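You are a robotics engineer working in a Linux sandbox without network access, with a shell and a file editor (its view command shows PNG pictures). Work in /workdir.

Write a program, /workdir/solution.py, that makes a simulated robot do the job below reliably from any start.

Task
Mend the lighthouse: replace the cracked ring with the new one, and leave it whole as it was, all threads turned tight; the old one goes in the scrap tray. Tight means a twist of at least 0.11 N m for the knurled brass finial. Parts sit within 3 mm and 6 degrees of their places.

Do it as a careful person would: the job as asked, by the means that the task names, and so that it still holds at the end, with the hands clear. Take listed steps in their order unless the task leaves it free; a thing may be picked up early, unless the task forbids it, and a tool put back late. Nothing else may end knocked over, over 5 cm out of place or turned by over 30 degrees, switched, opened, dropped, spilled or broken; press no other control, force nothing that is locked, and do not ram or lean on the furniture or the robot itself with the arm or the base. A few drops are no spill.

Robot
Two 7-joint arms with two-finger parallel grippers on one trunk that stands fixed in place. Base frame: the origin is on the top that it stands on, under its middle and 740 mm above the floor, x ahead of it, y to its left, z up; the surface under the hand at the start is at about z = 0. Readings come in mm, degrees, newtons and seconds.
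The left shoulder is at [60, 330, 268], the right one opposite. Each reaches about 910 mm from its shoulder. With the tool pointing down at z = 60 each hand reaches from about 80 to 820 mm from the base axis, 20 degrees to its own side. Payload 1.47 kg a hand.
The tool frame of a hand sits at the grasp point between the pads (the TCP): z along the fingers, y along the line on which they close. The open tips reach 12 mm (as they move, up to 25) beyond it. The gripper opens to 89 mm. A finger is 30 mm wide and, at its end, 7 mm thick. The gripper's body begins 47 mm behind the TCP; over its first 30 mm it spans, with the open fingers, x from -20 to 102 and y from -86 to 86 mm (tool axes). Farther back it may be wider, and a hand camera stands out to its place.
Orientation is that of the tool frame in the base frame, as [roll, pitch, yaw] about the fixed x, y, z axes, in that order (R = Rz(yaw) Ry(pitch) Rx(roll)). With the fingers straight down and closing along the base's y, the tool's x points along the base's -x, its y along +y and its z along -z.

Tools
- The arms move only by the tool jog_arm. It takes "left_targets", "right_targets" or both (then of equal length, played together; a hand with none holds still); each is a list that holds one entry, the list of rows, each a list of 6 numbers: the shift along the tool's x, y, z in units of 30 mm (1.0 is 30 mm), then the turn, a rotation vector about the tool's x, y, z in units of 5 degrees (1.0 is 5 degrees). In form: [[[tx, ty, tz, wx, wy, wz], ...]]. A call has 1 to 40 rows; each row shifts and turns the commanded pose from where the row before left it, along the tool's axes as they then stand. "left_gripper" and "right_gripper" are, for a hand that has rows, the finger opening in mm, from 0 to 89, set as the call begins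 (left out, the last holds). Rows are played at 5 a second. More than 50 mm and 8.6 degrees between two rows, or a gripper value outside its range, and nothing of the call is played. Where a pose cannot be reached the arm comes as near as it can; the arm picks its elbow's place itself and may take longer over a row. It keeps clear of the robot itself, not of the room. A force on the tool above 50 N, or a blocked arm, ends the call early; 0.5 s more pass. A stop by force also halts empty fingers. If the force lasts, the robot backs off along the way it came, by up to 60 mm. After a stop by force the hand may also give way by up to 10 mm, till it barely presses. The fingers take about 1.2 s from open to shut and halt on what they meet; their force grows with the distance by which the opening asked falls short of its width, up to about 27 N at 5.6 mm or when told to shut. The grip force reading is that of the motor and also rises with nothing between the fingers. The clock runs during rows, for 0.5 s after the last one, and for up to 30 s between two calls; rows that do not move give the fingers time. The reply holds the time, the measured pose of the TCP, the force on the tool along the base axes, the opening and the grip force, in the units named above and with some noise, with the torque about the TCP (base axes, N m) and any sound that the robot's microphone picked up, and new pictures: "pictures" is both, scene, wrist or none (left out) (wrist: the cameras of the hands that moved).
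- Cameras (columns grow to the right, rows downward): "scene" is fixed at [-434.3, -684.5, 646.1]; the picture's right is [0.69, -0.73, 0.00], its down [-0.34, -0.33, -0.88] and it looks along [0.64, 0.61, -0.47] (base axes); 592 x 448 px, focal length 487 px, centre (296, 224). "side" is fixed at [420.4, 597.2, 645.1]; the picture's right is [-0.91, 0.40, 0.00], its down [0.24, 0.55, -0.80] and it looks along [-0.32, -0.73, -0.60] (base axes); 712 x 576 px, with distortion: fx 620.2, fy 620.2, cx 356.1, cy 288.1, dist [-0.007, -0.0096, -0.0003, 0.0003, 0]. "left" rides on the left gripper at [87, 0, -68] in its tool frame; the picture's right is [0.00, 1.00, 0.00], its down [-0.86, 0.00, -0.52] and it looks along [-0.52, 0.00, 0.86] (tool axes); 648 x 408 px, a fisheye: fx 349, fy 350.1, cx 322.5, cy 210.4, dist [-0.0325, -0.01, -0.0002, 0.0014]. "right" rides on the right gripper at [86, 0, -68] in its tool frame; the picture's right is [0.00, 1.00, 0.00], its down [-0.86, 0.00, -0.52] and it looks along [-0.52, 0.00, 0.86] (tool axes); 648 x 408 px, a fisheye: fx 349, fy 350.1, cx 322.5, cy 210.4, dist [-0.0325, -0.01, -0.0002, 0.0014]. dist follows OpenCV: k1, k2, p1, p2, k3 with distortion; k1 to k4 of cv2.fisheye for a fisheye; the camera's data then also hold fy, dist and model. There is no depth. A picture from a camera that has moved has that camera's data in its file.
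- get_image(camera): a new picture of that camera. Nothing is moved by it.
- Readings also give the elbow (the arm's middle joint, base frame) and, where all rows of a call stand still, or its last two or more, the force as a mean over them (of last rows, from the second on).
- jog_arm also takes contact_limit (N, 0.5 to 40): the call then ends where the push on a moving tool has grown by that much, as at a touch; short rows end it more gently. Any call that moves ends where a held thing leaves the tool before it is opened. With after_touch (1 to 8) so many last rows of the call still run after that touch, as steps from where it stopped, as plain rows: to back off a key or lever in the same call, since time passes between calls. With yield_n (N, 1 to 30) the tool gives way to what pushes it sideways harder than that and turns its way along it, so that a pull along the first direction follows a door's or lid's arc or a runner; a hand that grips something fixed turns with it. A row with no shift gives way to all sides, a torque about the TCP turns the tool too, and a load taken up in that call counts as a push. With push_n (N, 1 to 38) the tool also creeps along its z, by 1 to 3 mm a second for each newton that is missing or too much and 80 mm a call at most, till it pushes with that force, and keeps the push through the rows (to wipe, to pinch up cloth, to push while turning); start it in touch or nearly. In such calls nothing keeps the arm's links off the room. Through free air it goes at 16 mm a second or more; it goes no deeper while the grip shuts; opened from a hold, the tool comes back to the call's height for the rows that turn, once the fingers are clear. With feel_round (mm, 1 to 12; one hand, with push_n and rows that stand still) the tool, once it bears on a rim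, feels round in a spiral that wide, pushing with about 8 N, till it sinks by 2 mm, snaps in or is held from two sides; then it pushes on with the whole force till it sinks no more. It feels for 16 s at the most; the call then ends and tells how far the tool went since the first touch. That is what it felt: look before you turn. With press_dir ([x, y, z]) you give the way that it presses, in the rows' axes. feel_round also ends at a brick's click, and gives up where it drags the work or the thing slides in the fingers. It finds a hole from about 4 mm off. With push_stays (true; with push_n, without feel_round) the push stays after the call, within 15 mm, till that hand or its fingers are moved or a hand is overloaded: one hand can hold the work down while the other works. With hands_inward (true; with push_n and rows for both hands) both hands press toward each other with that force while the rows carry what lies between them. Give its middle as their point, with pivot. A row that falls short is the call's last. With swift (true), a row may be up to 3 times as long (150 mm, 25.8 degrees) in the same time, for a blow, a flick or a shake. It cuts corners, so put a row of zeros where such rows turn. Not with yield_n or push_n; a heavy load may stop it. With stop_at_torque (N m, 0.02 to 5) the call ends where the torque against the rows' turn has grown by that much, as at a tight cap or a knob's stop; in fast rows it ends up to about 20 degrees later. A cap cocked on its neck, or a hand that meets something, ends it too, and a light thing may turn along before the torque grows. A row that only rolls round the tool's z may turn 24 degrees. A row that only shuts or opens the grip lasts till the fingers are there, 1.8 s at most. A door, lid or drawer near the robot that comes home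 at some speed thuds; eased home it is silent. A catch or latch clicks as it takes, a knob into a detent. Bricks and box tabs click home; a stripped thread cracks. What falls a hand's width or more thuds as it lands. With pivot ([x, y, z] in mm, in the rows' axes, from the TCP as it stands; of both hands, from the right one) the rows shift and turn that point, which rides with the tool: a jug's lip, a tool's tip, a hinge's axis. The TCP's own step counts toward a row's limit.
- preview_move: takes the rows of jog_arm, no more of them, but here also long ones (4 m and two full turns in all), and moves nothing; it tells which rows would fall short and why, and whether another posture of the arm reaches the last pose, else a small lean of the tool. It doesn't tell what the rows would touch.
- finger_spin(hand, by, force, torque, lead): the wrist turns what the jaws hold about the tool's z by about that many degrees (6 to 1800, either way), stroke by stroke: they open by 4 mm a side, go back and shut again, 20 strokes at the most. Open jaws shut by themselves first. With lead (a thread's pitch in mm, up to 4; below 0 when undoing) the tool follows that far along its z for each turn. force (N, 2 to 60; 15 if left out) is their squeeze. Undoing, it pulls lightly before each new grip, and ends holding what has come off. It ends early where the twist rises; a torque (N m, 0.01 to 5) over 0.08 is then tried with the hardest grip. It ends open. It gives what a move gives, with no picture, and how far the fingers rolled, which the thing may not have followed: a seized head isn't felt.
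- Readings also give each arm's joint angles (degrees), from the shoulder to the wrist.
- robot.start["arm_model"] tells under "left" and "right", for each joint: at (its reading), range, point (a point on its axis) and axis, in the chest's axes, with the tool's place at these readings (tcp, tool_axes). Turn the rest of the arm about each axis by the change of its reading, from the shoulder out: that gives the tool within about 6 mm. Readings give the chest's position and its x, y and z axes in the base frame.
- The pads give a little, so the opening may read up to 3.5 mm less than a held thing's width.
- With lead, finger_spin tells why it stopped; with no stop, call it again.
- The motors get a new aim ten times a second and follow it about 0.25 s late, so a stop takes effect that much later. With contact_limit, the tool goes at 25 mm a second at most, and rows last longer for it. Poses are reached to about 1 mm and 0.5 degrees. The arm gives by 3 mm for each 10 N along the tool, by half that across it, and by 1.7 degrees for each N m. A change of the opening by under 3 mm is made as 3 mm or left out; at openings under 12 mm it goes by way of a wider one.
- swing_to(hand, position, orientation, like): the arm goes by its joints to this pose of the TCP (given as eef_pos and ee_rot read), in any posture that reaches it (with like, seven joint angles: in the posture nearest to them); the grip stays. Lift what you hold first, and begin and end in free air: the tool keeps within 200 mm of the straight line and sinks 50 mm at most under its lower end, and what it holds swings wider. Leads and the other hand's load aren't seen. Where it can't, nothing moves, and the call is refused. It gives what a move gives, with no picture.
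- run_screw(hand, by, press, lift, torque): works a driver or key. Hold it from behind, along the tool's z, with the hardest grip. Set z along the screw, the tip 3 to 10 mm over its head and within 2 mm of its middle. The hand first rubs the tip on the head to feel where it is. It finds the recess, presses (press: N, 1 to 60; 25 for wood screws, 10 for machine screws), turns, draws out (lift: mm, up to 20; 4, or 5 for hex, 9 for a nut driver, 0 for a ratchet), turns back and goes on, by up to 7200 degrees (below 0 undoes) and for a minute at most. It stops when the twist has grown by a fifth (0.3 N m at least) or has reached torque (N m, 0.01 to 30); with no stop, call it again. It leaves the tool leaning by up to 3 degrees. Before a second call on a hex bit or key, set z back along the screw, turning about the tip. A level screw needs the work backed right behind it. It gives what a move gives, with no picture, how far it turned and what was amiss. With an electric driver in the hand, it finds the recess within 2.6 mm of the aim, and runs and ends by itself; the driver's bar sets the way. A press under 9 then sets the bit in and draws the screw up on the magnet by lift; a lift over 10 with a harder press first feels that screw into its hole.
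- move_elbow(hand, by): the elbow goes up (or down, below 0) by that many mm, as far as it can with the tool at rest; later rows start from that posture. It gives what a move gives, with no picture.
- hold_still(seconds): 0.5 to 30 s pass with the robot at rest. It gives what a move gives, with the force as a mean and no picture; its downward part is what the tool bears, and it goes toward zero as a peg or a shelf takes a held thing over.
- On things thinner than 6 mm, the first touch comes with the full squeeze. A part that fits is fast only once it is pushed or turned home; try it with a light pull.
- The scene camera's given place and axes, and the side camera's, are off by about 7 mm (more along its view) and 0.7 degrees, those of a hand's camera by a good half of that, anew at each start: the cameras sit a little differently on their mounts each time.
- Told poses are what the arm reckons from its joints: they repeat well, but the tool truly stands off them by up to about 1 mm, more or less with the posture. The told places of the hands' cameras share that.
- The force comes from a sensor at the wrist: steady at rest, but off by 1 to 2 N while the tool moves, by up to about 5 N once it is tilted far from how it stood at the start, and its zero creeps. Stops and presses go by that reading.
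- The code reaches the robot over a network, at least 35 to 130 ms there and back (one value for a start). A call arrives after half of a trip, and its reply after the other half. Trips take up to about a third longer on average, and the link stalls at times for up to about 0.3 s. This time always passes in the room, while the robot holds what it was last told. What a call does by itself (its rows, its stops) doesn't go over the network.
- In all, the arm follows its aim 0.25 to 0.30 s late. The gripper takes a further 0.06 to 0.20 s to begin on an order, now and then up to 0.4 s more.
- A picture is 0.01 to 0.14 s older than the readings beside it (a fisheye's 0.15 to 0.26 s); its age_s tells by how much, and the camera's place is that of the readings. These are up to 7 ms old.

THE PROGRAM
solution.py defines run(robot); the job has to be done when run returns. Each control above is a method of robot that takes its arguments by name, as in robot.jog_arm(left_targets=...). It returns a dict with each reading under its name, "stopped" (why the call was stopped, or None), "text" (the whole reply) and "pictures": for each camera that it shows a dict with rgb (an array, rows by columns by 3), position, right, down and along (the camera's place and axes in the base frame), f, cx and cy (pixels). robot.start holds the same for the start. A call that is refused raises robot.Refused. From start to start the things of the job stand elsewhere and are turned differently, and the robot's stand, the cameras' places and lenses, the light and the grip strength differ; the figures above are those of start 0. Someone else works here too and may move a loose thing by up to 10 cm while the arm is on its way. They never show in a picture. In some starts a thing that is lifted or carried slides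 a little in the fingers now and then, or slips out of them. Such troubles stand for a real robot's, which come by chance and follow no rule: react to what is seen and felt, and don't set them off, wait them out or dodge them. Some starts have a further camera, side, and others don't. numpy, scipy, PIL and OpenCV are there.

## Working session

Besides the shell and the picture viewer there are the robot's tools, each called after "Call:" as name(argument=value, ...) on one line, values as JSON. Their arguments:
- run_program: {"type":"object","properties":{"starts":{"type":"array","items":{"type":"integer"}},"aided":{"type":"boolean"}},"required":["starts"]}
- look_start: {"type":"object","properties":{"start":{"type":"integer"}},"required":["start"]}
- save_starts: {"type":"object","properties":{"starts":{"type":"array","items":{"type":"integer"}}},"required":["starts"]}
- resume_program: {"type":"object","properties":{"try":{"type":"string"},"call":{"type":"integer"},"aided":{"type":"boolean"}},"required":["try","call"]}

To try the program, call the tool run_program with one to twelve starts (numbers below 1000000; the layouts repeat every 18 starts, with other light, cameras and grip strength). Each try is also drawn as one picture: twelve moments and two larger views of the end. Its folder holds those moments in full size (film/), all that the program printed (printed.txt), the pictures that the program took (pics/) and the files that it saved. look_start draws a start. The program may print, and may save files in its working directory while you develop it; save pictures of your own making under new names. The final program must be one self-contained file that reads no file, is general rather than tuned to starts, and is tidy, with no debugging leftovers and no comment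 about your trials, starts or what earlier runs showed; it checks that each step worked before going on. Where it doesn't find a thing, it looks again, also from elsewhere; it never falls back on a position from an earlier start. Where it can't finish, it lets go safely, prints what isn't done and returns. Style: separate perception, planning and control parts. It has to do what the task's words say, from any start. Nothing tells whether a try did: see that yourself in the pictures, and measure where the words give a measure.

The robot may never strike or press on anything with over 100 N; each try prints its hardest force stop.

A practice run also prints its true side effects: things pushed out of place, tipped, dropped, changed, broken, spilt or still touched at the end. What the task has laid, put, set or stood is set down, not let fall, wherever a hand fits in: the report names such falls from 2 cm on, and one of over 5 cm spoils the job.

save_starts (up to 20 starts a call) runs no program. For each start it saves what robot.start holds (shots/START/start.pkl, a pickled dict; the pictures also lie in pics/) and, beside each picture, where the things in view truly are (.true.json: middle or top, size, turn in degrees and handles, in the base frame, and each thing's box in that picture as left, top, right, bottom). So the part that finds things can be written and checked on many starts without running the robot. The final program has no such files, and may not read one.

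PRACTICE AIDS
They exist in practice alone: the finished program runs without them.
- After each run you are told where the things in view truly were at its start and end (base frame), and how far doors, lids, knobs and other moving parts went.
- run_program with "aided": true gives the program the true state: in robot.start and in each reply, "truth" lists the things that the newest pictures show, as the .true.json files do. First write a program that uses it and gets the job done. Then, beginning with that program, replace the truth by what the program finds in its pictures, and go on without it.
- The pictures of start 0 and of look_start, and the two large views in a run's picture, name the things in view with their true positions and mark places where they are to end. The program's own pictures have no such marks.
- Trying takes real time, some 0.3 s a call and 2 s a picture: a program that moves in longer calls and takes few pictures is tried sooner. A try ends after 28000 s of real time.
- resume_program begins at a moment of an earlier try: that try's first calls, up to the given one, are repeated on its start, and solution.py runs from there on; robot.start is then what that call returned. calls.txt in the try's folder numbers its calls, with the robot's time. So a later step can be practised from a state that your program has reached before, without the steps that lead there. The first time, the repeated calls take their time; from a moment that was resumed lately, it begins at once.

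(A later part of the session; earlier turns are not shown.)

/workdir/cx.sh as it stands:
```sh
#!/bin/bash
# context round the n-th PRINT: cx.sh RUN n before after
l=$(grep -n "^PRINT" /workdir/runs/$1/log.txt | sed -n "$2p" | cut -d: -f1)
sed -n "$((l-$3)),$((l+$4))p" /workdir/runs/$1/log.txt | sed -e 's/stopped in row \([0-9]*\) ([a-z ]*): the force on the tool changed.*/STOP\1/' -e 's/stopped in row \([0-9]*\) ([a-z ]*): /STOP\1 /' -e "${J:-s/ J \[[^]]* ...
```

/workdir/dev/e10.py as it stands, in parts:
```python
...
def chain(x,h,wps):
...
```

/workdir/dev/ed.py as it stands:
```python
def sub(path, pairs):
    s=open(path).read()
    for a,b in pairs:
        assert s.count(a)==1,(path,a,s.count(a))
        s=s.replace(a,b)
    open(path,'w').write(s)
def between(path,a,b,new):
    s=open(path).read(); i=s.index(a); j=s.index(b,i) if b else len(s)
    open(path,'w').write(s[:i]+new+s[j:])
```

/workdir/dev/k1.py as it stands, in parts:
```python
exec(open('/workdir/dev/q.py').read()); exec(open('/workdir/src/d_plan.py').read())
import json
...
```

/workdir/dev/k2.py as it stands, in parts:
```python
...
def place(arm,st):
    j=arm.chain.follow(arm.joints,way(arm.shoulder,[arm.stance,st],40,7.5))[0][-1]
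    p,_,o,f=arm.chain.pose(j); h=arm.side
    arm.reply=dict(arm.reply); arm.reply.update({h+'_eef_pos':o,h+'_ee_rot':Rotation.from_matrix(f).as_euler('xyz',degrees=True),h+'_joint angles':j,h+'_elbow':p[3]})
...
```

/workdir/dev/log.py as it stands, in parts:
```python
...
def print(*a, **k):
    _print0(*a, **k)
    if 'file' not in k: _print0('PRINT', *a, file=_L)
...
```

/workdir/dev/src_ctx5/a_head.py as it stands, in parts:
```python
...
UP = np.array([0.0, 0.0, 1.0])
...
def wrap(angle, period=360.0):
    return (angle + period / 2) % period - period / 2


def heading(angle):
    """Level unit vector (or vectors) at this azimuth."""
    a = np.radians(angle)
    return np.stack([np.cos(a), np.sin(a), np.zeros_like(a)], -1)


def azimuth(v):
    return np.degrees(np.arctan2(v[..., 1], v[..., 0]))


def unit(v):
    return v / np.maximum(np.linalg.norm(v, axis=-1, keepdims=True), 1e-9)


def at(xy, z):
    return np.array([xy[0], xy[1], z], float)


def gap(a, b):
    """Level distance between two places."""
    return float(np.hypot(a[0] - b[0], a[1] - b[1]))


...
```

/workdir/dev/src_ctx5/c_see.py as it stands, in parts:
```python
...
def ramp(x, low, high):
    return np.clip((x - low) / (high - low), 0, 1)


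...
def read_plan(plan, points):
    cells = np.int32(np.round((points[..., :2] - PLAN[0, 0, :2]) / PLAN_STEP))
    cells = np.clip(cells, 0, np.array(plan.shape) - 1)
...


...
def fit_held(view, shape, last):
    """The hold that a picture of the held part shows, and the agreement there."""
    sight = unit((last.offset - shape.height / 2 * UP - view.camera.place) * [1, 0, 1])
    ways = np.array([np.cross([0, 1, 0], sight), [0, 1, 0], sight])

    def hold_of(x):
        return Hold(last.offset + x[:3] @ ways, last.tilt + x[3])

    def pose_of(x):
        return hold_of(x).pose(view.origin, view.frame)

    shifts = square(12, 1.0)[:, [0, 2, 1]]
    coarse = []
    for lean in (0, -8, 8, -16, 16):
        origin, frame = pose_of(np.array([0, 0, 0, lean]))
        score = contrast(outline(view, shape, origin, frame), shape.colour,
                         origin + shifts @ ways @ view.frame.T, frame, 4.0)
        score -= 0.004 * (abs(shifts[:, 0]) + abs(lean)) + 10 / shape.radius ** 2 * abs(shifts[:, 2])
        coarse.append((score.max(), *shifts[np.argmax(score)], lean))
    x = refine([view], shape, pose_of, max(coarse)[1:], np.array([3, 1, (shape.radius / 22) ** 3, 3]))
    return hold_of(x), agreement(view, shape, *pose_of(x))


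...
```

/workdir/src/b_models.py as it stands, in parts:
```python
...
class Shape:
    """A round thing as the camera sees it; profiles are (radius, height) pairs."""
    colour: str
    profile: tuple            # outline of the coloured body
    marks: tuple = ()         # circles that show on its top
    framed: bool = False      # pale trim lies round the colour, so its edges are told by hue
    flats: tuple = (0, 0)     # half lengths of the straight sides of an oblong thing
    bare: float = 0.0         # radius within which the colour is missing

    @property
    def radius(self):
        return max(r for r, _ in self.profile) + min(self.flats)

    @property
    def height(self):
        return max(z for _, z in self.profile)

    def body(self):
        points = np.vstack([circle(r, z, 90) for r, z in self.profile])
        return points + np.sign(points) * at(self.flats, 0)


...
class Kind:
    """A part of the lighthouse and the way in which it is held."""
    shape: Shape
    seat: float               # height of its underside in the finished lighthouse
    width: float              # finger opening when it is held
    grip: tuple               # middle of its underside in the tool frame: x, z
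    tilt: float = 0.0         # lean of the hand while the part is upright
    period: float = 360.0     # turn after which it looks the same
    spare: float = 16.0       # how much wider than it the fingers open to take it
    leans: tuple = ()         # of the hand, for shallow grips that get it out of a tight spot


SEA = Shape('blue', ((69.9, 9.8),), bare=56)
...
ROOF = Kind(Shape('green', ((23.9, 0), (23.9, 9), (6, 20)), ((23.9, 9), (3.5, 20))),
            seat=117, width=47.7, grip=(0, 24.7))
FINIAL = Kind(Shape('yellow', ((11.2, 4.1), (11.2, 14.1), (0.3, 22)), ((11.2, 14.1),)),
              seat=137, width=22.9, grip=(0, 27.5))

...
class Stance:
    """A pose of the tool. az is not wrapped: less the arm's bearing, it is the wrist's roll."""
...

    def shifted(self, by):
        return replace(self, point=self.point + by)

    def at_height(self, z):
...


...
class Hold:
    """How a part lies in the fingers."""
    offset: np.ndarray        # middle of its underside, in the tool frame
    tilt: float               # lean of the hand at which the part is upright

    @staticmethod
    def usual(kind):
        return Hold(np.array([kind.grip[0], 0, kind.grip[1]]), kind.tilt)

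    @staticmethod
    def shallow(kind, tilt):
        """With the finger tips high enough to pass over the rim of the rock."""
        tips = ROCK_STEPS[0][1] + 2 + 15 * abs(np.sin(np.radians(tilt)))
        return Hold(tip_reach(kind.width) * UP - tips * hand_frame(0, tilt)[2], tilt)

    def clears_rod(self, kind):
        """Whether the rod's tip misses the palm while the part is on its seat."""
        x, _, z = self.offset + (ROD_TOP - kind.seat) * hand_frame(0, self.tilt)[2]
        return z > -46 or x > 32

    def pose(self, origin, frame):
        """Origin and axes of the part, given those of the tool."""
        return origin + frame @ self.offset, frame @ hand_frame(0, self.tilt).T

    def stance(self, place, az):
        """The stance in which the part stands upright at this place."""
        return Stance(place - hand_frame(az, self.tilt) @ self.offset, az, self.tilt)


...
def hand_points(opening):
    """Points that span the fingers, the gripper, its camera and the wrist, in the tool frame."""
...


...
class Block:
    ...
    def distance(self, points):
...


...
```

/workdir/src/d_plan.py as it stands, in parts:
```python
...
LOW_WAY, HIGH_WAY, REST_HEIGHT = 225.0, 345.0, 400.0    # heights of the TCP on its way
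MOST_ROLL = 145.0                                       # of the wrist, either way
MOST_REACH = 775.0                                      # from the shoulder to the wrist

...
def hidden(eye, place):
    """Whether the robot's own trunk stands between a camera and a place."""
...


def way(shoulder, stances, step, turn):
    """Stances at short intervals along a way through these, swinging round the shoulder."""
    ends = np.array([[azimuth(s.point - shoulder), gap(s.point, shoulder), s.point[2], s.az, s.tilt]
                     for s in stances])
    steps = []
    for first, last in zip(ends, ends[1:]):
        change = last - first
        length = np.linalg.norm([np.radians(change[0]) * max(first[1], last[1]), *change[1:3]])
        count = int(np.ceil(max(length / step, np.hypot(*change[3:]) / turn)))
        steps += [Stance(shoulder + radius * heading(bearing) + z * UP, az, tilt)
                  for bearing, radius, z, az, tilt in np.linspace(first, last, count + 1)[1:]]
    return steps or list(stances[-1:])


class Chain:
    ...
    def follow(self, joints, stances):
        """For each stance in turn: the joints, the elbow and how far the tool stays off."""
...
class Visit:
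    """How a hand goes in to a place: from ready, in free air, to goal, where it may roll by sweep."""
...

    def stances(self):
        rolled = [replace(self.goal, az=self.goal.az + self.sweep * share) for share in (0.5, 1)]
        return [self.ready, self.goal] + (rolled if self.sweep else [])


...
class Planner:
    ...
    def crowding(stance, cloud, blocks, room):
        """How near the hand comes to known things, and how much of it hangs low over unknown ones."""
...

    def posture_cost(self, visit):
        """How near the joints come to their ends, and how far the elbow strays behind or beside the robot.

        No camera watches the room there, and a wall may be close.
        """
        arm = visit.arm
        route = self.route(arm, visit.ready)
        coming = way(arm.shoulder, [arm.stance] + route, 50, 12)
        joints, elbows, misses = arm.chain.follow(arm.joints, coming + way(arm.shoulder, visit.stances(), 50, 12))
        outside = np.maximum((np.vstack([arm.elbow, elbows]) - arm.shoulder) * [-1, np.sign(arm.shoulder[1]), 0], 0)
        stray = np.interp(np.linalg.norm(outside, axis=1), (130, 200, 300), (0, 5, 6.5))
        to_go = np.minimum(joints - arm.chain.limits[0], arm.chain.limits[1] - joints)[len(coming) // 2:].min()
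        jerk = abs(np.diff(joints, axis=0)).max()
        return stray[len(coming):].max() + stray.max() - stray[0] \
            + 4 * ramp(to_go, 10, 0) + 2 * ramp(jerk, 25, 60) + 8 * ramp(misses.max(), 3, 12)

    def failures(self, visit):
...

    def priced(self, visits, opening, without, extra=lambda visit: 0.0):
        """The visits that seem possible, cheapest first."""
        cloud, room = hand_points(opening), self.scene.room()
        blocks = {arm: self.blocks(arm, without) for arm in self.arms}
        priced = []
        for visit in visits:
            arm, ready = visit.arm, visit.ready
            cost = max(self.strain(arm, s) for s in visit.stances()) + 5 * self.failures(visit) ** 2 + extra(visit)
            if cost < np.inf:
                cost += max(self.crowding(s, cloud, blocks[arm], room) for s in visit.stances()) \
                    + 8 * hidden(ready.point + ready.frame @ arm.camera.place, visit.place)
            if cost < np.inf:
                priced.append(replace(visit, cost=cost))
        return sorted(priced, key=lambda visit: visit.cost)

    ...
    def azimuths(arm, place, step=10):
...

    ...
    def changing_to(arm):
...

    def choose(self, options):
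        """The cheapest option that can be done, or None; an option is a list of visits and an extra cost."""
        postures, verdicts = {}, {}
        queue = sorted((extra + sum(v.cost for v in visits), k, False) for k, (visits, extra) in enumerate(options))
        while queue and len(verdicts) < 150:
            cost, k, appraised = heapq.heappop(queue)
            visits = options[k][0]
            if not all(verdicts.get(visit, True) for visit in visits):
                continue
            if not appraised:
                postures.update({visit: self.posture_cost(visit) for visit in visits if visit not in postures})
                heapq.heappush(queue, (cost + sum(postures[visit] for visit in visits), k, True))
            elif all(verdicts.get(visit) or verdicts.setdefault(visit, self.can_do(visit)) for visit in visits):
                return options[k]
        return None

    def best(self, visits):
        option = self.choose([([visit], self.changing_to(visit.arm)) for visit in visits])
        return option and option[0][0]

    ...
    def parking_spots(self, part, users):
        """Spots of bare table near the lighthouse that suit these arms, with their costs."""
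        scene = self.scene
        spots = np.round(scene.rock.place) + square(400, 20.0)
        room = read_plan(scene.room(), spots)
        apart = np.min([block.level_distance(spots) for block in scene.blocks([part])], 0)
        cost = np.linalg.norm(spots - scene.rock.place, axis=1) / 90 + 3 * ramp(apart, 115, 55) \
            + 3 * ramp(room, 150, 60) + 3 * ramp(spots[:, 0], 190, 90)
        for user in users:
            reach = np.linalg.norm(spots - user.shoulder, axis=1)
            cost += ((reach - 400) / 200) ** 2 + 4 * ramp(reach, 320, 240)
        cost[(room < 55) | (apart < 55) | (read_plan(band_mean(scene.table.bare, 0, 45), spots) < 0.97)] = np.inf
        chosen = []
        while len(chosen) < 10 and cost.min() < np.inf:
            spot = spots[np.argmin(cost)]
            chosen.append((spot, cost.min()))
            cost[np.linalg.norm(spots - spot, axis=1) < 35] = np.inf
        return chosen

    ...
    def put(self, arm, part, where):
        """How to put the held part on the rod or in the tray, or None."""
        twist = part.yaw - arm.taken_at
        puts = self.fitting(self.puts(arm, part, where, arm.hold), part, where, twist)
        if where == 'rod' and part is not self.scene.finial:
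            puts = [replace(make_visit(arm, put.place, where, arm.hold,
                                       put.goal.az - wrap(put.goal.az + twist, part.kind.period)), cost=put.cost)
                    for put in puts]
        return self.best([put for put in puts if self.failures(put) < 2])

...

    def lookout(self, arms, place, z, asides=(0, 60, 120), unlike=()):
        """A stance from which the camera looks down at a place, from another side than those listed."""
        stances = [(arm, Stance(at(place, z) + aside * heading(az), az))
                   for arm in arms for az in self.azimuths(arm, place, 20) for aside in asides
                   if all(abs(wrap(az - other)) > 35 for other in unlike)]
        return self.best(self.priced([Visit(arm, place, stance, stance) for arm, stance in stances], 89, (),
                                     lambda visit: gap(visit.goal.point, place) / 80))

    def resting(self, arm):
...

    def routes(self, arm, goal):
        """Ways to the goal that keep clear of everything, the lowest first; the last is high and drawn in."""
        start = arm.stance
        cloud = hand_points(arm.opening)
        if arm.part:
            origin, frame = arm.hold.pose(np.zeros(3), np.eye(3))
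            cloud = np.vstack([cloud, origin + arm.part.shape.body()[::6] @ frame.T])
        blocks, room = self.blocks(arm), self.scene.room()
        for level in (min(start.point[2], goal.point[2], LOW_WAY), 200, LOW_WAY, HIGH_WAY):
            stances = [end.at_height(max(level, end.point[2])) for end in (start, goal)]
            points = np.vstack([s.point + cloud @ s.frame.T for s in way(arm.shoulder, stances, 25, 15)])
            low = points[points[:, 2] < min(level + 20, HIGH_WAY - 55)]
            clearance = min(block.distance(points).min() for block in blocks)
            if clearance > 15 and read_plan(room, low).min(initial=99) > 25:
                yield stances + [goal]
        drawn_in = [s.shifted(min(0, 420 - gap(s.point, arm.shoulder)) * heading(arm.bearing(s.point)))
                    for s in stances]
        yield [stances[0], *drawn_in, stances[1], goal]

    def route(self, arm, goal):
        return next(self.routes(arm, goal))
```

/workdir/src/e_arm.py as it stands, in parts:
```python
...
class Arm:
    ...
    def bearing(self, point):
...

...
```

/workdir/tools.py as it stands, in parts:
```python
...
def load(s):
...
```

```bash
cd /workdir && sed -n '/STEP 4/,/STEP 6/p' runs/027_start118/log.txt | grep -v "slide\|relieve\|PIC\|fit\|set_fingers" | sed -e 's/ F \[[^]]*\] T [-0-9.]* op [0-9. ]*J/ J/' -e 's/, /,/g' | cut -c1-190 | head -44; echo; sed -n '/STEP 5/,/STEP 6/p' runs/026_start10/log.txt | grep "plan\|travel\|preview" | sed -e 's/ F \[[^]]*\] T [-0-9.]* op [0-9. ]*J/ J/' -e 's/, /,/g' | cut -c1-190
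```

```text
STEP 4 bring gallery table after call 121
   plan pick<fetch<bring 58 0.1s ['r [290. 276.] roll 0 tilt 0 sw 0.0 c 2.5+0.0'] 60
123 247.8 r go<travel [289.8,275.1,194.4] [180.0,-0.1,69.0] J [54,39,23,69,-15,74,8] E [115,193] 
124 248.7 r lift_elbow<travel<take<fetch [289.6,275.2,194.4] [-179.9,-0.1,69.0] J [54,39,23,69,-15,74,8] E [115,193] 
   onrod dark [289.5 275.1  80.9] 0.58 err [-0.5 -0.9 -1.1] tilt 0 yaw 45.0
127 254.6 r feel<go_in [289.9,275.3,105.9] [180.0,0.0,69.4] J [53,44,22,76,-17,62,9] E [125,204] 
   plan best<park<bring 132 0.1s ['r [190.  56.] roll 20 tilt 0 sw 0.0 c 4.9+0.0'] 0
132 266.1 r go<travel [189.7,56.2,128.2] [179.9,-0.1,91.3] J [40,-4,30,138,2,44,-22] E [1,35] 
   held dark [-0.2  0.  24.8] 0.3 score 0.79 change [-0.6  0.   0.9] err [ 0.  -0.1  0.4] tilt 0 yaw 67.0
135 272.3 r feel<go_in [190.1,55.3,32.4] [179.9,-0.1,91.3] J [41,11,28,142,-12,28,-11] E [61,87] 
136 274.9 r feel<set_down [190.4,56.9,24.3] [-179.9,0.3,91.3] J [42,13,27,141,-13,27,-9] E [67,95] stopped in row 10 (right hand): the force on the tool changed by as mu
139 279.0 r go<come_out [189.5,56.2,130.1] [-180.0,0.5,91.3] J [39,-3,32,138,2,45,-21] E [1,37] 
STEP 5 bring cracked ring tray after call 141
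   plan best<lookout<read_windows<fetch 59 0.1s ['r [290. 276.] roll -80 tilt 0 sw 0.0 c 2.4+0.0'] 0
143 284.9 r go<travel [358.3,263.2,184.4] [179.8,0.2,-10.6] J [53,44,17,62,-12,75,79] E [129,202] 
   windows 44.50542866170984 0.48 0.033
   windows 44.50542866170984 0.48 0.033
147   preview no: right hand would fall short: row 5,6,7,8,9,10,11,12,13,14,15 (row 5: the arm would meet the other arm; short by 33.0 mm and 15.0 degrees; no
148   preview no: right hand would fall short: row 5,6,7,8,9,10,11,12,13,14,15 (row 5: the arm would meet the other arm; short by 36.0 mm and 14.0 degrees; no
149   preview no: right hand would fall short: row 4,5,6,7,8,9,10,11,12,13,14 (row 4: the arm would meet the other arm; short by 15.0 mm and 5.0 degrees; no c
150   preview no: right hand would fall short: row 5,6,7,8,9,10,11,12,13,14,15,16 (row 5: the arm would meet the other arm; short by 6.0 mm and 3.0 degrees; 
151   preview no: right hand would fall short: row 4,5,6,7,8,9,10,11,12,13,14 (row 4: the arm would meet the other arm; short by 15.0 mm and 5.0 degrees; no c
152   preview no: right hand would fall short: row 6,7,8,9,10,11,12,13,14,15,16 (row 6: the arm would meet the other arm; short by 32.0 mm and 18.0 degrees; n
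153   preview no: right hand would fall short: row 17 (row 17: the arm would meet the other arm; short by 19.0 mm and 0.0 degrees; no clear posture reaches the last pos
154   preview no: right hand would fall short: row 9,17 (row 9: the arm would meet the other arm; short by 22.0 mm and 15.0 degrees; no clear posture reaches the last 
155   preview no: right hand would fall short: row 9,10,11,12,13,14,15,16,17,18 (row 9: the arm would meet the other arm; short by 8.0 mm and 6.0 degrees; no c
157 296.6 r go<rest [396.5,-360.4,399.0] [-179.7,-0.1,-5.1] J [6,-25,-8,113,-3,92,3] E [-79,-16] 
   plan pick<fetch<bring 1400 4.3s ['l [290. 277.] roll 140 tilt -30 sw 0.0 c 1.6+1.0','l [ 74. 160.] roll -130 tilt -30 sw 0.0 c 1.8+2.9'] 2.0
   plan best<sweep<calibrate<fetch 23 1.3s ['l [290. 277.] roll -90 tilt 0 sw 180 c 1.5+8.4'] 2.0
   plan best<lookout<calibrate<fetch 45 0.8s ['l [290. 277.] roll 0 tilt 0 sw 0.0 c 0.9+0.5'] 2.0
162 302.0 l go<travel [348.6,262.8,310.0] [-180.0,0.0,-13.0] J [1,-36,8,135,5,81,-5] E [-132,-3] 
165 306.8 l go<travel [290.0,275.7,199.7] [179.8,0.0,-103.2] J [24,-49,-9,160,-7,69,-82] E [-168,85] 
168 314.0 l go<travel [290.4,275.8,200.0] [179.7,-0.2,76.8] J [-20,-55,28,159,24,74,66] E [-195,-98] 
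171 318.7 l go<travel [289.7,277.0,199.3] [179.9,0.1,-12.9] J [2,-49,9,160,7,69,-7] E [-190,-2] 
172 319.5 l lift_elbow<travel<calibrate<fetch [289.7,277.0,199.4] [179.9,0.1,-12.9] J [2,-49,9,160,7,69,-7] E [-190,-2] 
175 326.1 l go<travel [295.2,270.0,199.7] [-179.8,-29.9,126.7] J [-50,-57,64,140,22,91,114] E [-110,-210] 
   onrod red [290.  275.3  51.1] 0.91 err [-0.  -0.7 -0.9] tilt 0 yaw 45.0
178 333.2 l feel<go_in [296.2,268.8,82.7] [-179.7,-29.9,126.7] J [-56,-54,84,148,35,73,117] E [-84,-224] 
179 334.4 l go<trim [295.0,268.7,81.6] [179.7,-29.7,126.9] J [-56,-54,84,149,35,73,117] E [-87,-224] 
   plan best<put<bring 12 0.8s ['l [ 74. 160.] roll 100 tilt -30 sw 0.0 c 2.2+12.8'] 0
184 350.9 l go<travel [43.8,133.3,344.4] [-179.8,-29.6,26.3] J [20,-83,43,130,18,111,69] E [-280,66] stopped in row 20 (left hand): the arm was blocked (forearm on somethi
185 352.5 l wait<go<travel<set_down [43.9,133.3,344.1] [-179.7,-29.6,26.3] J [20,-83,43,130,18,111,69] E [-280,66] 
PRINT Trying again: the left arm was stopped on its way.
   plan best<put<bring 12 0.4s ['l [ 74. 160.] roll -130 tilt -30 sw 0.0 c 1.8+3.3'] 0

   plan best<lookout<read_windows<fetch 60 0.1s ['r [291. 275.] roll -80 tilt 0 sw 0.0 c 2.4+0.0'] 0
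146 293.0 r go<travel [359.5,262.7,185.2] [179.7,-0.1,-10.7] J [53,44,16,61,-12,75,79] E [130,201] 
   plan pick<fetch<bring 1456 0.4s ['r [291. 275.] roll 30 tilt -30 sw 0.0 c 0.5+0.0','r [ 74. 151.] roll 50 tilt -30 sw 0.0 c 1.0+0.0'] 0
151 299.8 r go<travel [292.0,267.0,199.7] [179.7,-30.4,99.1] J [18,28,52,107,-10,28,-28] E [146,94] 
159   preview no: right hand would fall short: row 10,11 (row 10: the arm would meet the other arm; short by 9.0 mm and 0.0 degrees; no clear posture reaches the last 
   plan best<put<bring 20 0.3s ['r [ 74. 151.] roll 50 tilt -30 sw 0.0 c 1.0+0.0'] 0
161 321.4 r go<travel [119.7,110.4,124.1] [179.7,-29.9,138.5] J [-19,30,91,144,-6,24,-64] E [157,0] 
```

```bash
cd /workdir && cat > dev/stray.py <<'P'
import re,glob,sys,numpy as np
for f in sorted(sum([glob.glob(f'/workdir/runs/{r}_start*/log.txt') for r in sys.argv[1:]],[]),key=lambda f:int(re.findall(r'start(\d+)',f)[0])%18):
    n=int(re.findall(r'start(\d+)',f)[0]); best={}; costs=[]
    for l in open(f):
        m=re.match(r'(\d+) [\d.]+ ([lr]) (\S+) .* E \[(-?\d+), (-?\d+)\]',l)
        if m:
            x,y=int(m.group(4)),int(m.group(5)); s=np.hypot(max(-x,0),max(y if m.group(2)=='l' else -y,0))
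            if s>best.get(m.group(2),(0,))[0]: best[m.group(2)]=(int(s),x,y,m.group(1),m.group(3)[:22])
        if l.startswith('   plan'): costs+=[(float(a)+float(b),a,b,l.split()[1][:9]) for a,b in re.findall(r'c (\d+\.\d)\+(\d+\.\d)',l)]
    print('L',n%18,n,max(best.values()),[c[1:] for c in sorted(costs)[-2:]])
P
python3 dev/stray.py 026 027; python3 - <<'P'
import sys,glob; sys.path.insert(0,'/workdir')
for f in sorted(glob.glob('/workdir/src/[a-f]_*.py')): exec(open(f).read())
from tools import load
class R: pass
r=R(); r.start=load(1); job=Job(r); a=job.arms[1]
for z in (30,130,200,285,345,400):
    st=[Stance(a.shoulder+rad*heading(20)+z*UP,20) for rad in range(350,850,5)]
    j,e,m=a.chain.follow(a.joints,way(a.shoulder,[a.stance,st[0]],30,7)+st)
    j,m=j[-len(st):],m[-len(st):]
    k=np.argmax((m>2)|(j[:,3]<20)); print(z,350+5*k,j[k].round(),'formula',np.hypot(350+5*k,z+30).round())
P
```

```text
L 0 0 (259, -237, -105, '68', 'roll<roll_back<unscrew') [('1.9', '13.7', 'pick<fetc'), ('20.0', '0.0', 'best<swee')]
L 0 108 (256, -241, -87, '22', 'go<travel') [('1.9', '13.9', 'best<put<'), ('21.6', '0.0', 'best<swee')]
L 1 1 (170, -163, 50, '307', 'go<travel') [('9.8', '0.0', 'best<look'), ('10.0', '0.0', 'best<look')]
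L 1 109 (148, 115, 148, '162', 'go<trim') [('4.9', '0.0', 'best<park'), ('5.4', '0.0', 'best<park')]
L 2 2 (225, -173, -144, '365', 'go<travel') [('5.4', '0.0', 'pick<fetc'), ('1.9', '10.8', 'best<look')]
L 2 110 (212, -201, 70, '396', 'go<travel') [('14.4', '0.0', 'best<look'), ('15.5', '0.0', 'best<look')]
L 3 3 (231, -208, 101, '409', 'go<travel') [('5.6', '0.0', 'best<park'), ('2.6', '11.0', 'best<look')]
L 4 112 (99, -72, -69, '2', 'go<rest') [('4.3', '0.0', 'best<park'), ('4.4', '0.0', 'best<park')]
L 5 5 (206, -178, 105, '356', 'go<travel') [('4.9', '0.0', 'best<park'), ('2.0', '10.2', 'best<look')]
L 6 6 (247, -247, -80, '56', 'roll<stroke<unscrew') [('2.0', '13.8', 'pick<fetc'), ('20.3', '0.0', 'best<swee')]
L 7 115 (231, -114, 202, '395', 'lift_elbow<travel<chec') [('3.4', '5.8', 'pick<fetc'), ('2.6', '11.0', 'best<look')]
L 8 8 (168, -127, 110, '205', 'go<travel') [('5.0', '5.5', 'best<swee'), ('10.6', '0.0', 'best<look')]
L 8 116 (231, -231, -65, '197', 'go<travel') [('18.9', '0.0', 'pick<fetc'), ('24.4', '0.0', 'best<park')]
L 9 117 (117, -108, -47, '11', 'go<travel') [('3.6', '0.0', 'best<park'), ('4.7', '0.0', 'best<park')]
L 10 10 (237, -179, 156, '362', 'go<travel') [('5.0', '0.0', 'best<park'), ('1.8', '11.1', 'best<look')]
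L 10 118 (298, -298, 0, '204', 'go<travel') [('7.2', '18.1', 'best<put<'), ('10.2', '18.0', 'best<put<')]
L 11 119 (114, -109, 34, '189', 'go<travel') [('4.5', '0.0', 'best<park'), ('4.8', '0.0', 'best<park')]
L 12 120 (113, -25, 111, '172', 'go<trim') [('6.5', '0.0', 'best<park'), ('8.7', '0.1', 'best<park')]
L 13 121 (141, -135, -43, '335', 'go<come_out') [('6.5', '0.0', 'best<park'), ('6.9', '0.0', 'best<park')]
L 14 14 (123, -115, 44, '161', 'go<come_out') [('5.3', '0.0', 'best<park'), ('6.1', '0.0', 'best<park')]
L 15 15 (127, 18, 127, '178', 'go<trim') [('5.7', '0.0', 'best<park'), ('6.4', '0.0', 'best<park')]
L 15 123 (149, -110, 101, '251', 'lift_elbow<travel<find') [('5.2', '0.0', 'best<park'), ('6.4', '0.0', 'best<park')]
L 16 16 (92, -62, 68, '182', 'go<travel') [('4.5', '0.0', 'best<park'), ('4.5', '0.0', 'best<park')]
L 17 17 (120, -40, 114, '179', 'go<come_out') [('0.8', '3.5', 'best<put<'), ('8.0', '0.0', 'best<park')]
30 730 [ 18.  84.  18.  13. -18.  83.   2.] formula 732.0
130 720 [ 16.  70.  21.  24. -20.  87.   4.] formula 738.0
200 705 [ 18.  69.  18.  13. -17.  98.   2.] formula 742.0
285 670 [ 16.  58.  24.  20. -21. 103.   4.] formula 740.0
345 640 [ 17.  55.  24.  15. -21. 112.   3.] formula 742.0
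400 605 [ 18.  50.  22.  13. -19. 118.   3.] formula 742.0
```

```bash
cd /workdir && ./cx.sh 027_start108 1 0 14 | grep "fit"; ./cx.sh 027_start120 6 0 14 | grep "fit";  ./cx.sh 023_start1 1 0 24 | grep "fit\|PRINT"; python3 - <<'P'
import sys; sys.path.insert(0,'dev')
from ed import *
sub('src/b_models.py',[
('''    leans: tuple = ()         # of the hand, for shallow grips that get it out of a tight spot
''','''    leans: tuple = ()         # of the hand, for shallow grips that get it out of a tight spot
    squeeze: float = 0.0      # opening asked to carry it; shutting on a pointed top would shoot it out
'''),
("seat=117, width=47.7, grip=(0, 24.7))","seat=117, width=47.7, grip=(0, 24.7), squeeze=44.5)"),
("seat=137, width=22.9, grip=(0, 27.5))","seat=137, width=22.9, grip=(0, 27.5), squeeze=20.2)"),
('''    def shifted(self, by):''','''    @property
    def wrist(self):
        return self.point - 200 * self.frame[:, 2]

    def shifted(self, by):'''),
])
sub('src/c_see.py',[
('''        score -= 0.004 * (abs(shifts[:, 0]) + abs(lean)) + 10 / shape.radius ** 2 * abs(shifts[:, 2])
''','''        score -= 0.004 * (abs(shifts[:, 0]) + abs(lean)) + 10 / shape.radius ** 2 * abs(shifts[:, 2]) \\
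            + 0.3 * ramp((shifts @ ways)[:, 2], -1.5, -6)
'''),
])
sub('src/d_plan.py',[
("MOST_REACH = 775.0 ","MOST_REACH = 730.0 "),
('''    @staticmethod
    def strain(arm, stance):
        """How awkward a stance is for the arm."""
        roll = abs(stance.az - arm.bearing(stance.point))
        wrist = stance.point - 200 * stance.frame[:, 2]
        reach, across = gap(wrist, arm.shoulder), gap(wrist, arm.shoulder * [1, -1, 1])
        if roll > MOST_ROLL or np.hypot(reach, wrist[2] - 170) > MOST_REACH:
            return np.inf
        return 0.6 * (roll / 90) ** 2 + ((reach - 400) / 250) ** 2 + 2 * ramp(reach, 260, 160) \\
            + 1.5 * ramp(across, 300, 235) + 18 * ramp(across, 235, 195)
''','''    @staticmethod
    def stretch(arm, wrists):
        """How awkward these places of its wrist are for the arm."""
        reach, across = (np.linalg.norm((wrists - arm.shoulder * [1, side, 1])[..., :2], axis=-1) for side in (1, -1))
        cost = ((reach - 400) / 250) ** 2 + 2 * ramp(reach, 260, 160) \\
            + 1.5 * ramp(across, 300, 235) + 18 * ramp(across, 235, 195)
        return np.where(reach > farthest(wrists[..., 2]), np.inf, cost)

    def strain(self, arm, stance):
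        roll = abs(stance.az - arm.bearing(stance.point))
        return np.inf if roll > MOST_ROLL else 0.6 * (roll / 90) ** 2 + self.stretch(arm, stance.wrist)
'''),
('''def way(shoulder''','''def farthest(z):
    """How far from its shoulder a wrist reaches at this height."""
    return np.sqrt(MOST_REACH ** 2 - (z - 170) ** 2)


def raised(shoulder, stance, z, reach):
    """The stance lifted to a height and drawn in, so that the wrist stays within reach."""
    stance = stance.at_height(max(z, stance.point[2]))
    beyond = gap(stance.wrist, shoulder) - min(reach, farthest(stance.wrist[2]))
    return stance.shifted(-max(beyond, 0) * heading(azimuth(stance.wrist - shoulder)))


def parallax(place, eye, other_eye):
    """The angle between two lines of sight to a place."""
    return np.degrees(np.arccos(min(unit(eye - place) @ unit(other_eye - place), 1.0)))


def way(shoulder'''),
("(130, 200, 300), (0, 5, 6.5))","(130, 200, 260, 300), (0, 5, 6, 20))"),
('''                cost += max(self.crowding(s, cloud, blocks[arm], room) for s in visit.stances()) \\
                    + 8 * hidden(ready.point + ready.frame @ arm.camera.place, visit.place)''',
'''                cost += max(self.crowding(s, cloud, blocks[arm], room) for s in visit.stances()) \\
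                    + 8 * hidden(visit.eye, visit.place)'''),
("            arm, ready = visit.arm, visit.ready\n","            arm = visit.arm\n"),
('''    def stances(self):
        rolled''','''    @property
    def eye(self):
        """Where the camera is while the hand stands ready."""
        return self.ready.point + self.ready.frame @ self.arm.camera.place

    def stances(self):
        rolled'''),
('''    def choose(self, options):
        """The cheapest''','''    def choose(self, options, most=np.inf):
        """The cheapest'''),
("while queue and len(verdicts) < 150:","while queue and queue[0][0] < most and len(verdicts) < 150:"),
('''    def best(self, visits):
        option = self.choose([([visit], self.changing_to(visit.arm)) for visit in visits])''','''    def best(self, visits, most=np.inf):
        option = self.choose([([visit], self.changing_to(visit.arm)) for visit in visits], most)'''),
('''            reach = np.linalg.norm(spots - user.shoulder, axis=1)
            cost += ((reach - 400) / 200) ** 2 + 4 * ramp(reach, 320, 240)
''','''            cost += 1.5 * self.stretch(user, spots + 330 * UP) \\
                + 3 * ramp(np.linalg.norm(spots - user.shoulder, axis=1), 320, 240)
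'''),
("if self.failures(put) < 2])","if self.failures(put) < 2], 22 + 15 * part.relays)"),
('''    def lookout(self, arms, place, z, asides=(0, 60, 120), unlike=()):
        """A stance from which the camera looks down at a place, from another side than those listed."""
        stances = [(arm, Stance(at(place, z) + aside * heading(az), az))
                   for arm in arms for az in self.azimuths(arm, place, 20) for aside in asides
                   if all(abs(wrap(az - other)) > 35 for other in unlike)]
        return self.best(self.priced([Visit(arm, place, stance, stance) for arm, stance in stances], 89, (),
                                     lambda visit: gap(visit.goal.point, place) / 80))
''','''    def lookout(self, arms, place, z, asides=(0, 60, 120, 180), eyes=()):
        """A stance from which the camera looks down at a place, from another side than these earlier eyes."""
        stances = [(arm, Stance(at(place, z) + aside * heading(az), az))
                   for arm in arms for az in self.azimuths(arm, place, 20) for aside in asides]
        visits = [Visit(arm, place, stance, stance) for arm, stance in stances]
        visits = [visit for visit in visits if all(parallax(place, visit.eye, eye) > 16 for eye in eyes)]
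        return self.best(self.priced(visits, 89, (), lambda visit: gap(visit.goal.point, place) / 80))
'''),
])
between('src/d_plan.py','    def routes(self','    def route(self','''    def routes(self, arm, goal):
        """Ways to the goal: first those that keep clear of everything, from low to high, then the least tight."""
        start = arm.stance
        cloud = hand_points(arm.opening)
        if arm.part:
            origin, frame = arm.hold.pose(np.zeros(3), np.eye(3))
            cloud = np.vstack([cloud, origin + arm.part.shape.body()[::6] @ frame.T])
        blocks, room = self.blocks(arm), self.scene.room()

        def clearances(stances):
            points = np.vstack([s.point + cloud @ s.frame.T for s in stances])
            unknown = read_plan(room, points[points[:, 2] < TALLEST]).min(initial=99)
            return np.array([block.distance(points).min() for block in blocks] + [unknown - 1])

        wanted = np.append(np.minimum(clearances([start, goal]) - 3, 15)[:-1], 15)
        tight = []
        for level in (min(start.point[2], goal.point[2], LOW_WAY), 200, LOW_WAY, HIGH_WAY):
            for reach in (np.inf, 420):
                stances = [raised(arm.shoulder, end, level, reach) for end in (start, goal)]
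                lack = (wanted - clearances(way(arm.shoulder, stances, 25, 15)))
                if lack.max() > 0:
                    tight.append((lack.max(), stances + [goal]))
                else:
                    yield stances + [goal]
        yield from (stances for _, stances in sorted(tight, key=lambda entry: entry[0]))

''')
P
```

```text
   fit red [114.3  -0.9   0. ] 0.84 moved 10.4 err [0.3 1.1 0. ] tilt 0 yaw -164.0
   fit red [104.4 164.    0. ] 0.85 moved 16.7 err [-1.6  4.  -4. ] tilt 0 yaw 166.0
   fit red [114.2  -1.7   0. ] 0.90 moved 6.4 err [0.2 0.3 0. ] tilt 0 yaw -164.0
   fit red [329.2 125.9   0. ] 0.92 moved 9.4 err [-0.8  2.9  0. ] tilt 0 yaw -116.0
   fit red [289.9 232.3   0. ] 0.90 moved 15.9 err [ 0.9  5.3 -4. ] tilt 0 yaw -142.0
   fit red [331.3 122.6   0. ] 0.86 moved 4.2 err [ 1.3 -0.4  0. ] tilt 0 yaw -116.0
   fit red [293.1 229.7   0. ] 0.88 moved 15.2 err [ 4.1  2.7 -4. ] tilt 0 yaw -142.0
PRINT Trying again: the gallery has left the fingers.
   fit dark [390.7 141.1   0. ] 0.93 moved 9.5 err [ 0.7 -0.9  0. ] tilt 0 yaw -97.0
   fit dark [389.9 142.2   0. ] 0.97 moved 6.3 err [-0.1  0.2  0. ] tilt 0 yaw -97.0
   fit blue [ 190.7 -100.6    0. ] 0.80 moved 0.6 err [ 0.7 -0.6  0. ] tilt 0 yaw -90.0
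   fit blue [ 190.4 -101.     0. ] 0.96 moved 0.5 err [ 0.4 -1.   0. ] tilt 0 yaw -90.0
```

```bash
cd /workdir && wc -l src/*.py && cat src/a_head.py src/b_models.py
```

```text
   61 src/a_head.py
  169 src/b_models.py
  442 src/c_see.py
  409 src/d_plan.py
  181 src/e_arm.py
  467 src/f_job.py
 1729 total
"""Mend the lighthouse: swap the cracked ring for the new one and screw the finial tight.

The file has four parts: the models of the things, perception, planning and control.
Lengths are in mm and angles in degrees, in the base frame unless a name says otherwise.
"""
import heapq
from dataclasses import dataclass, replace

import cv2
import numpy as np
from scipy.optimize import least_squares
from scipy.spatial.transform import Rotation

UP = np.array([0.0, 0.0, 1.0])


class Trouble(Exception):
    """A step did not work out."""


def wrap(angle, period=360.0):
    return (angle + period / 2) % period - period / 2


def heading(angle):
    """Level unit vector (or vectors) at this azimuth."""
    a = np.radians(angle)
    return np.stack([np.cos(a), np.sin(a), np.zeros_like(a)], -1)


def azimuth(v):
    return np.degrees(np.arctan2(v[..., 1], v[..., 0]))


def unit(v):
    return v / np.maximum(np.linalg.norm(v, axis=-1, keepdims=True), 1e-9)


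def at(xy, z):
    return np.array([xy[0], xy[1], z], float)


def gap(a, b):
    """Level distance between two places."""
    return float(np.hypot(a[0] - b[0], a[1] - b[1]))


def circle(radius, z=0.0, n=48):
    return radius * heading(np.arange(n) * 360.0 / n) + z * UP


def turned(angle):
    return Rotation.from_euler('z', angle, degrees=True).as_matrix()


def frame_along(axis):
    """A rotation whose z is this axis."""
    side = unit(np.cross([0.0, 1.0, 0.0] if abs(axis[1]) < 0.9 else [1.0, 0.0, 0.0], axis))
    return np.column_stack([side, np.cross(axis, side), axis])


# ======================================================================================
# Models of the things
# ======================================================================================

@dataclass(frozen=True)
class Shape:
    """A round thing as the camera sees it; profiles are (radius, height) pairs."""
    colour: str
    profile: tuple            # outline of the coloured body
    marks: tuple = ()         # circles that show on its top
    framed: bool = False      # pale trim lies round the colour, so its edges are told by hue
    flats: tuple = (0, 0)     # half lengths of the straight sides of an oblong thing
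    bare: float = 0.0         # radius within which the colour is missing

    @property
    def radius(self):
        return max(r for r, _ in self.profile) + min(self.flats)

    @property
    def height(self):
        return max(z for _, z in self.profile)

    def body(self):
        points = np.vstack([circle(r, z, 90) for r, z in self.profile])
        return points + np.sign(points) * at(self.flats, 0)


@dataclass(frozen=True)
class Kind:
    """A part of the lighthouse and the way in which it is held."""
    shape: Shape
    seat: float               # height of its underside in the finished lighthouse
    width: float              # finger opening when it is held
    grip: tuple               # middle of its underside in the tool frame: x, z
    tilt: float = 0.0         # lean of the hand while the part is upright
    period: float = 360.0     # turn after which it looks the same
    spare: float = 16.0       # how much wider than it the fingers open to take it
    leans: tuple = ()         # of the hand, for shallow grips that get it out of a tight spot
    squeeze: float = 0.0      # opening asked to carry it; shutting on a pointed top would shoot it out


SEA = Shape('blue', ((69.9, 9.8),), bare=56)
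TRAY = Shape('grey', ((8, 25),), framed=True, flats=(57, 47))
RING = Kind(Shape('red', ((27.5, 0), (23.5, 30)), ((23.5, 30), (3.5, 30))),
            seat=52, width=52.5, grip=(-7.5, 29.9), tilt=-30, period=90, spare=20, leans=(0, -20, 20))
GALLERY = Kind(Shape('dark', ((26, 0), (28.8, 2.3), (28.6, 20)), ((3.5, 7.4),)),
               seat=82, width=57.5, grip=(0, 24.4))
LANTERN = Kind(Shape('yellow', ((17.3, 4.8), (16.8, 28)), ((16.8, 28), (3.5, 28)), framed=True),
               seat=89, width=34.9, grip=(0, 39.4))
ROOF = Kind(Shape('green', ((23.9, 0), (23.9, 9), (6, 20)), ((23.9, 9), (3.5, 20))),
            seat=117, width=47.7, grip=(0, 24.7), squeeze=44.5)
FINIAL = Kind(Shape('yellow', ((11.2, 4.1), (11.2, 14.1), (0.3, 22)), ((11.2, 14.1),)),
              seat=137, width=22.9, grip=(0, 27.5), squeeze=20.2)

ROCK_STEPS = ((75, 12), (57, 26))           # radius and height of its rim and of its island
ROD_TOP = 146.0
THREAD_PITCH, THREAD_START = 1.0, 143.0     # the finial's underside lies there before it is screwed on
TIGHT = 0.11                  # N m
TRAY_FLOOR = 4.0
WINDOW_HEIGHTS = np.arange(12.0, 18.5)


def hand_frame(az, tilt):
    """Tool axes with the fingers down and the camera toward az; tilt leans the wrist that way."""
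    return Rotation.from_euler('yxz', [-tilt, 180, az], degrees=True).as_matrix()


@dataclass(frozen=True)
class Stance:
    """A pose of the tool. az is not wrapped: less the arm's bearing, it is the wrist's roll."""
    point: np.ndarray
    az: float
    tilt: float = 0.0

    @property
    def frame(self):
        return hand_frame(self.az, self.tilt)

    @property
    def wrist(self):
        return self.point - 200 * self.frame[:, 2]

    def shifted(self, by):
        return replace(self, point=self.point + by)

    def at_height(self, z):
        return replace(self, point=at(self.point, z))


@dataclass(frozen=True)
class Hold:
    """How a part lies in the fingers."""
    offset: np.ndarray        # middle of its underside, in the tool frame
    tilt: float               # lean of the hand at which the part is upright

    @staticmethod
    def usual(kind):
        return Hold(np.array([kind.grip[0], 0, kind.grip[1]]), kind.tilt)

    @staticmethod
    def shallow(kind, tilt):
        """With the finger tips high enough to pass over the rim of the rock."""
        tips = ROCK_STEPS[0][1] + 2 + 15 * abs(np.sin(np.radians(tilt)))
        return Hold(tip_reach(kind.width) * UP - tips * hand_frame(0, tilt)[2], tilt)

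    def clears_rod(self, kind):
        """Whether the rod's tip misses the palm while the part is on its seat."""
        x, _, z = self.offset + (ROD_TOP - kind.seat) * hand_frame(0, self.tilt)[2]
        return z > -46 or x > 32

    def pose(self, origin, frame):
        """Origin and axes of the part, given those of the tool."""
        return origin + frame @ self.offset, frame @ hand_frame(0, self.tilt).T

    def stance(self, place, az):
        """The stance in which the part stands upright at this place."""
        return Stance(place - hand_frame(az, self.tilt) @ self.offset, az, self.tilt)


def tip_reach(opening):
    """How far the finger tips stand out beyond the TCP."""
    return 12.7 + 55 * (np.sqrt(1 - ((opening / 2 - 8.9) / 55) ** 2) - 0.7643)


def finger_pieces(opening):
    """Corners of the fingers and their links in the tool frame, as convex pieces."""
    tip = tip_reach(opening)
    pad = ((15, 0, tip), (15, 8, tip), (15, 0, tip - 42), (15, 11, tip - 42))
    shank = ((9, 8, tip - 8), (11, 20, tip - 38), (11, 0, -47), (11, 22, -47))
    link = ((13, 0, tip - 42), (13, 24, tip - 42), (13, 0, -47), (13, 44, -47))
    return [np.array([[sx * x, side * (opening / 2 + out), z] for x, out, z in piece for sx in (-1, 1)])
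            for piece in (pad, shank, link) for side in (-1, 1)]


def box_points(xs, ys, zs, spacing=22.0):
    lines = [np.linspace(low, high, int(np.ceil((high - low) / spacing)) + 1) for low, high in (xs, ys, zs)]
    return np.stack(np.meshgrid(*lines), -1).reshape(-1, 3)


def hand_points(opening):
    """Points that span the fingers, the gripper, its camera and the wrist, in the tool frame."""
    return np.vstack(finger_pieces(opening)
                     + [box_points((-20, 20), (-86, 86), (-47, -47)), box_points((40, 104), (-32, 32), (-77, -50))]
                     + [circle(42 if z > -90 else 50, z, 12) for z in range(-76, -260, -25)])


@dataclass(frozen=True)
class Block:
    """Something that the hand keeps clear of: an upright cylinder or a rounded box."""
    place: np.ndarray         # middle of its underside
    radius: float
    height: float
    flats: tuple = (0, 0)
    yaw: float = 0.0

    def level_distance(self, points):
        q = (points - self.place) @ turned(self.yaw) if self.yaw else points - self.place
        return np.linalg.norm(np.maximum(abs(q[..., :2]) - self.flats, 0), axis=-1) - self.radius

    def distance(self, points):
        level = self.level_distance(points)
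        upright = abs(points[..., 2] - self.place[2] - self.height / 2) - self.height / 2
        return np.hypot(np.maximum(level, 0), np.maximum(upright, 0)) + np.minimum(np.maximum(level, upright), 0)


SHOULDERS = {'left': at((60, 330), 0), 'right': at((60, -330), 0)}
ROBOT_BLOCKS = [Block(at((0, 0), 0), 45, 80), Block(at((-18, 0), 80), 4, 20, (92, 24))] \
    + [Block(at((-9 - 18 * k, 0), 100 + 75 * k), 20, 75) for k in range(4)] \
    + [Block(shoulder, 62, 330) for shoulder in SHOULDERS.values()]
```

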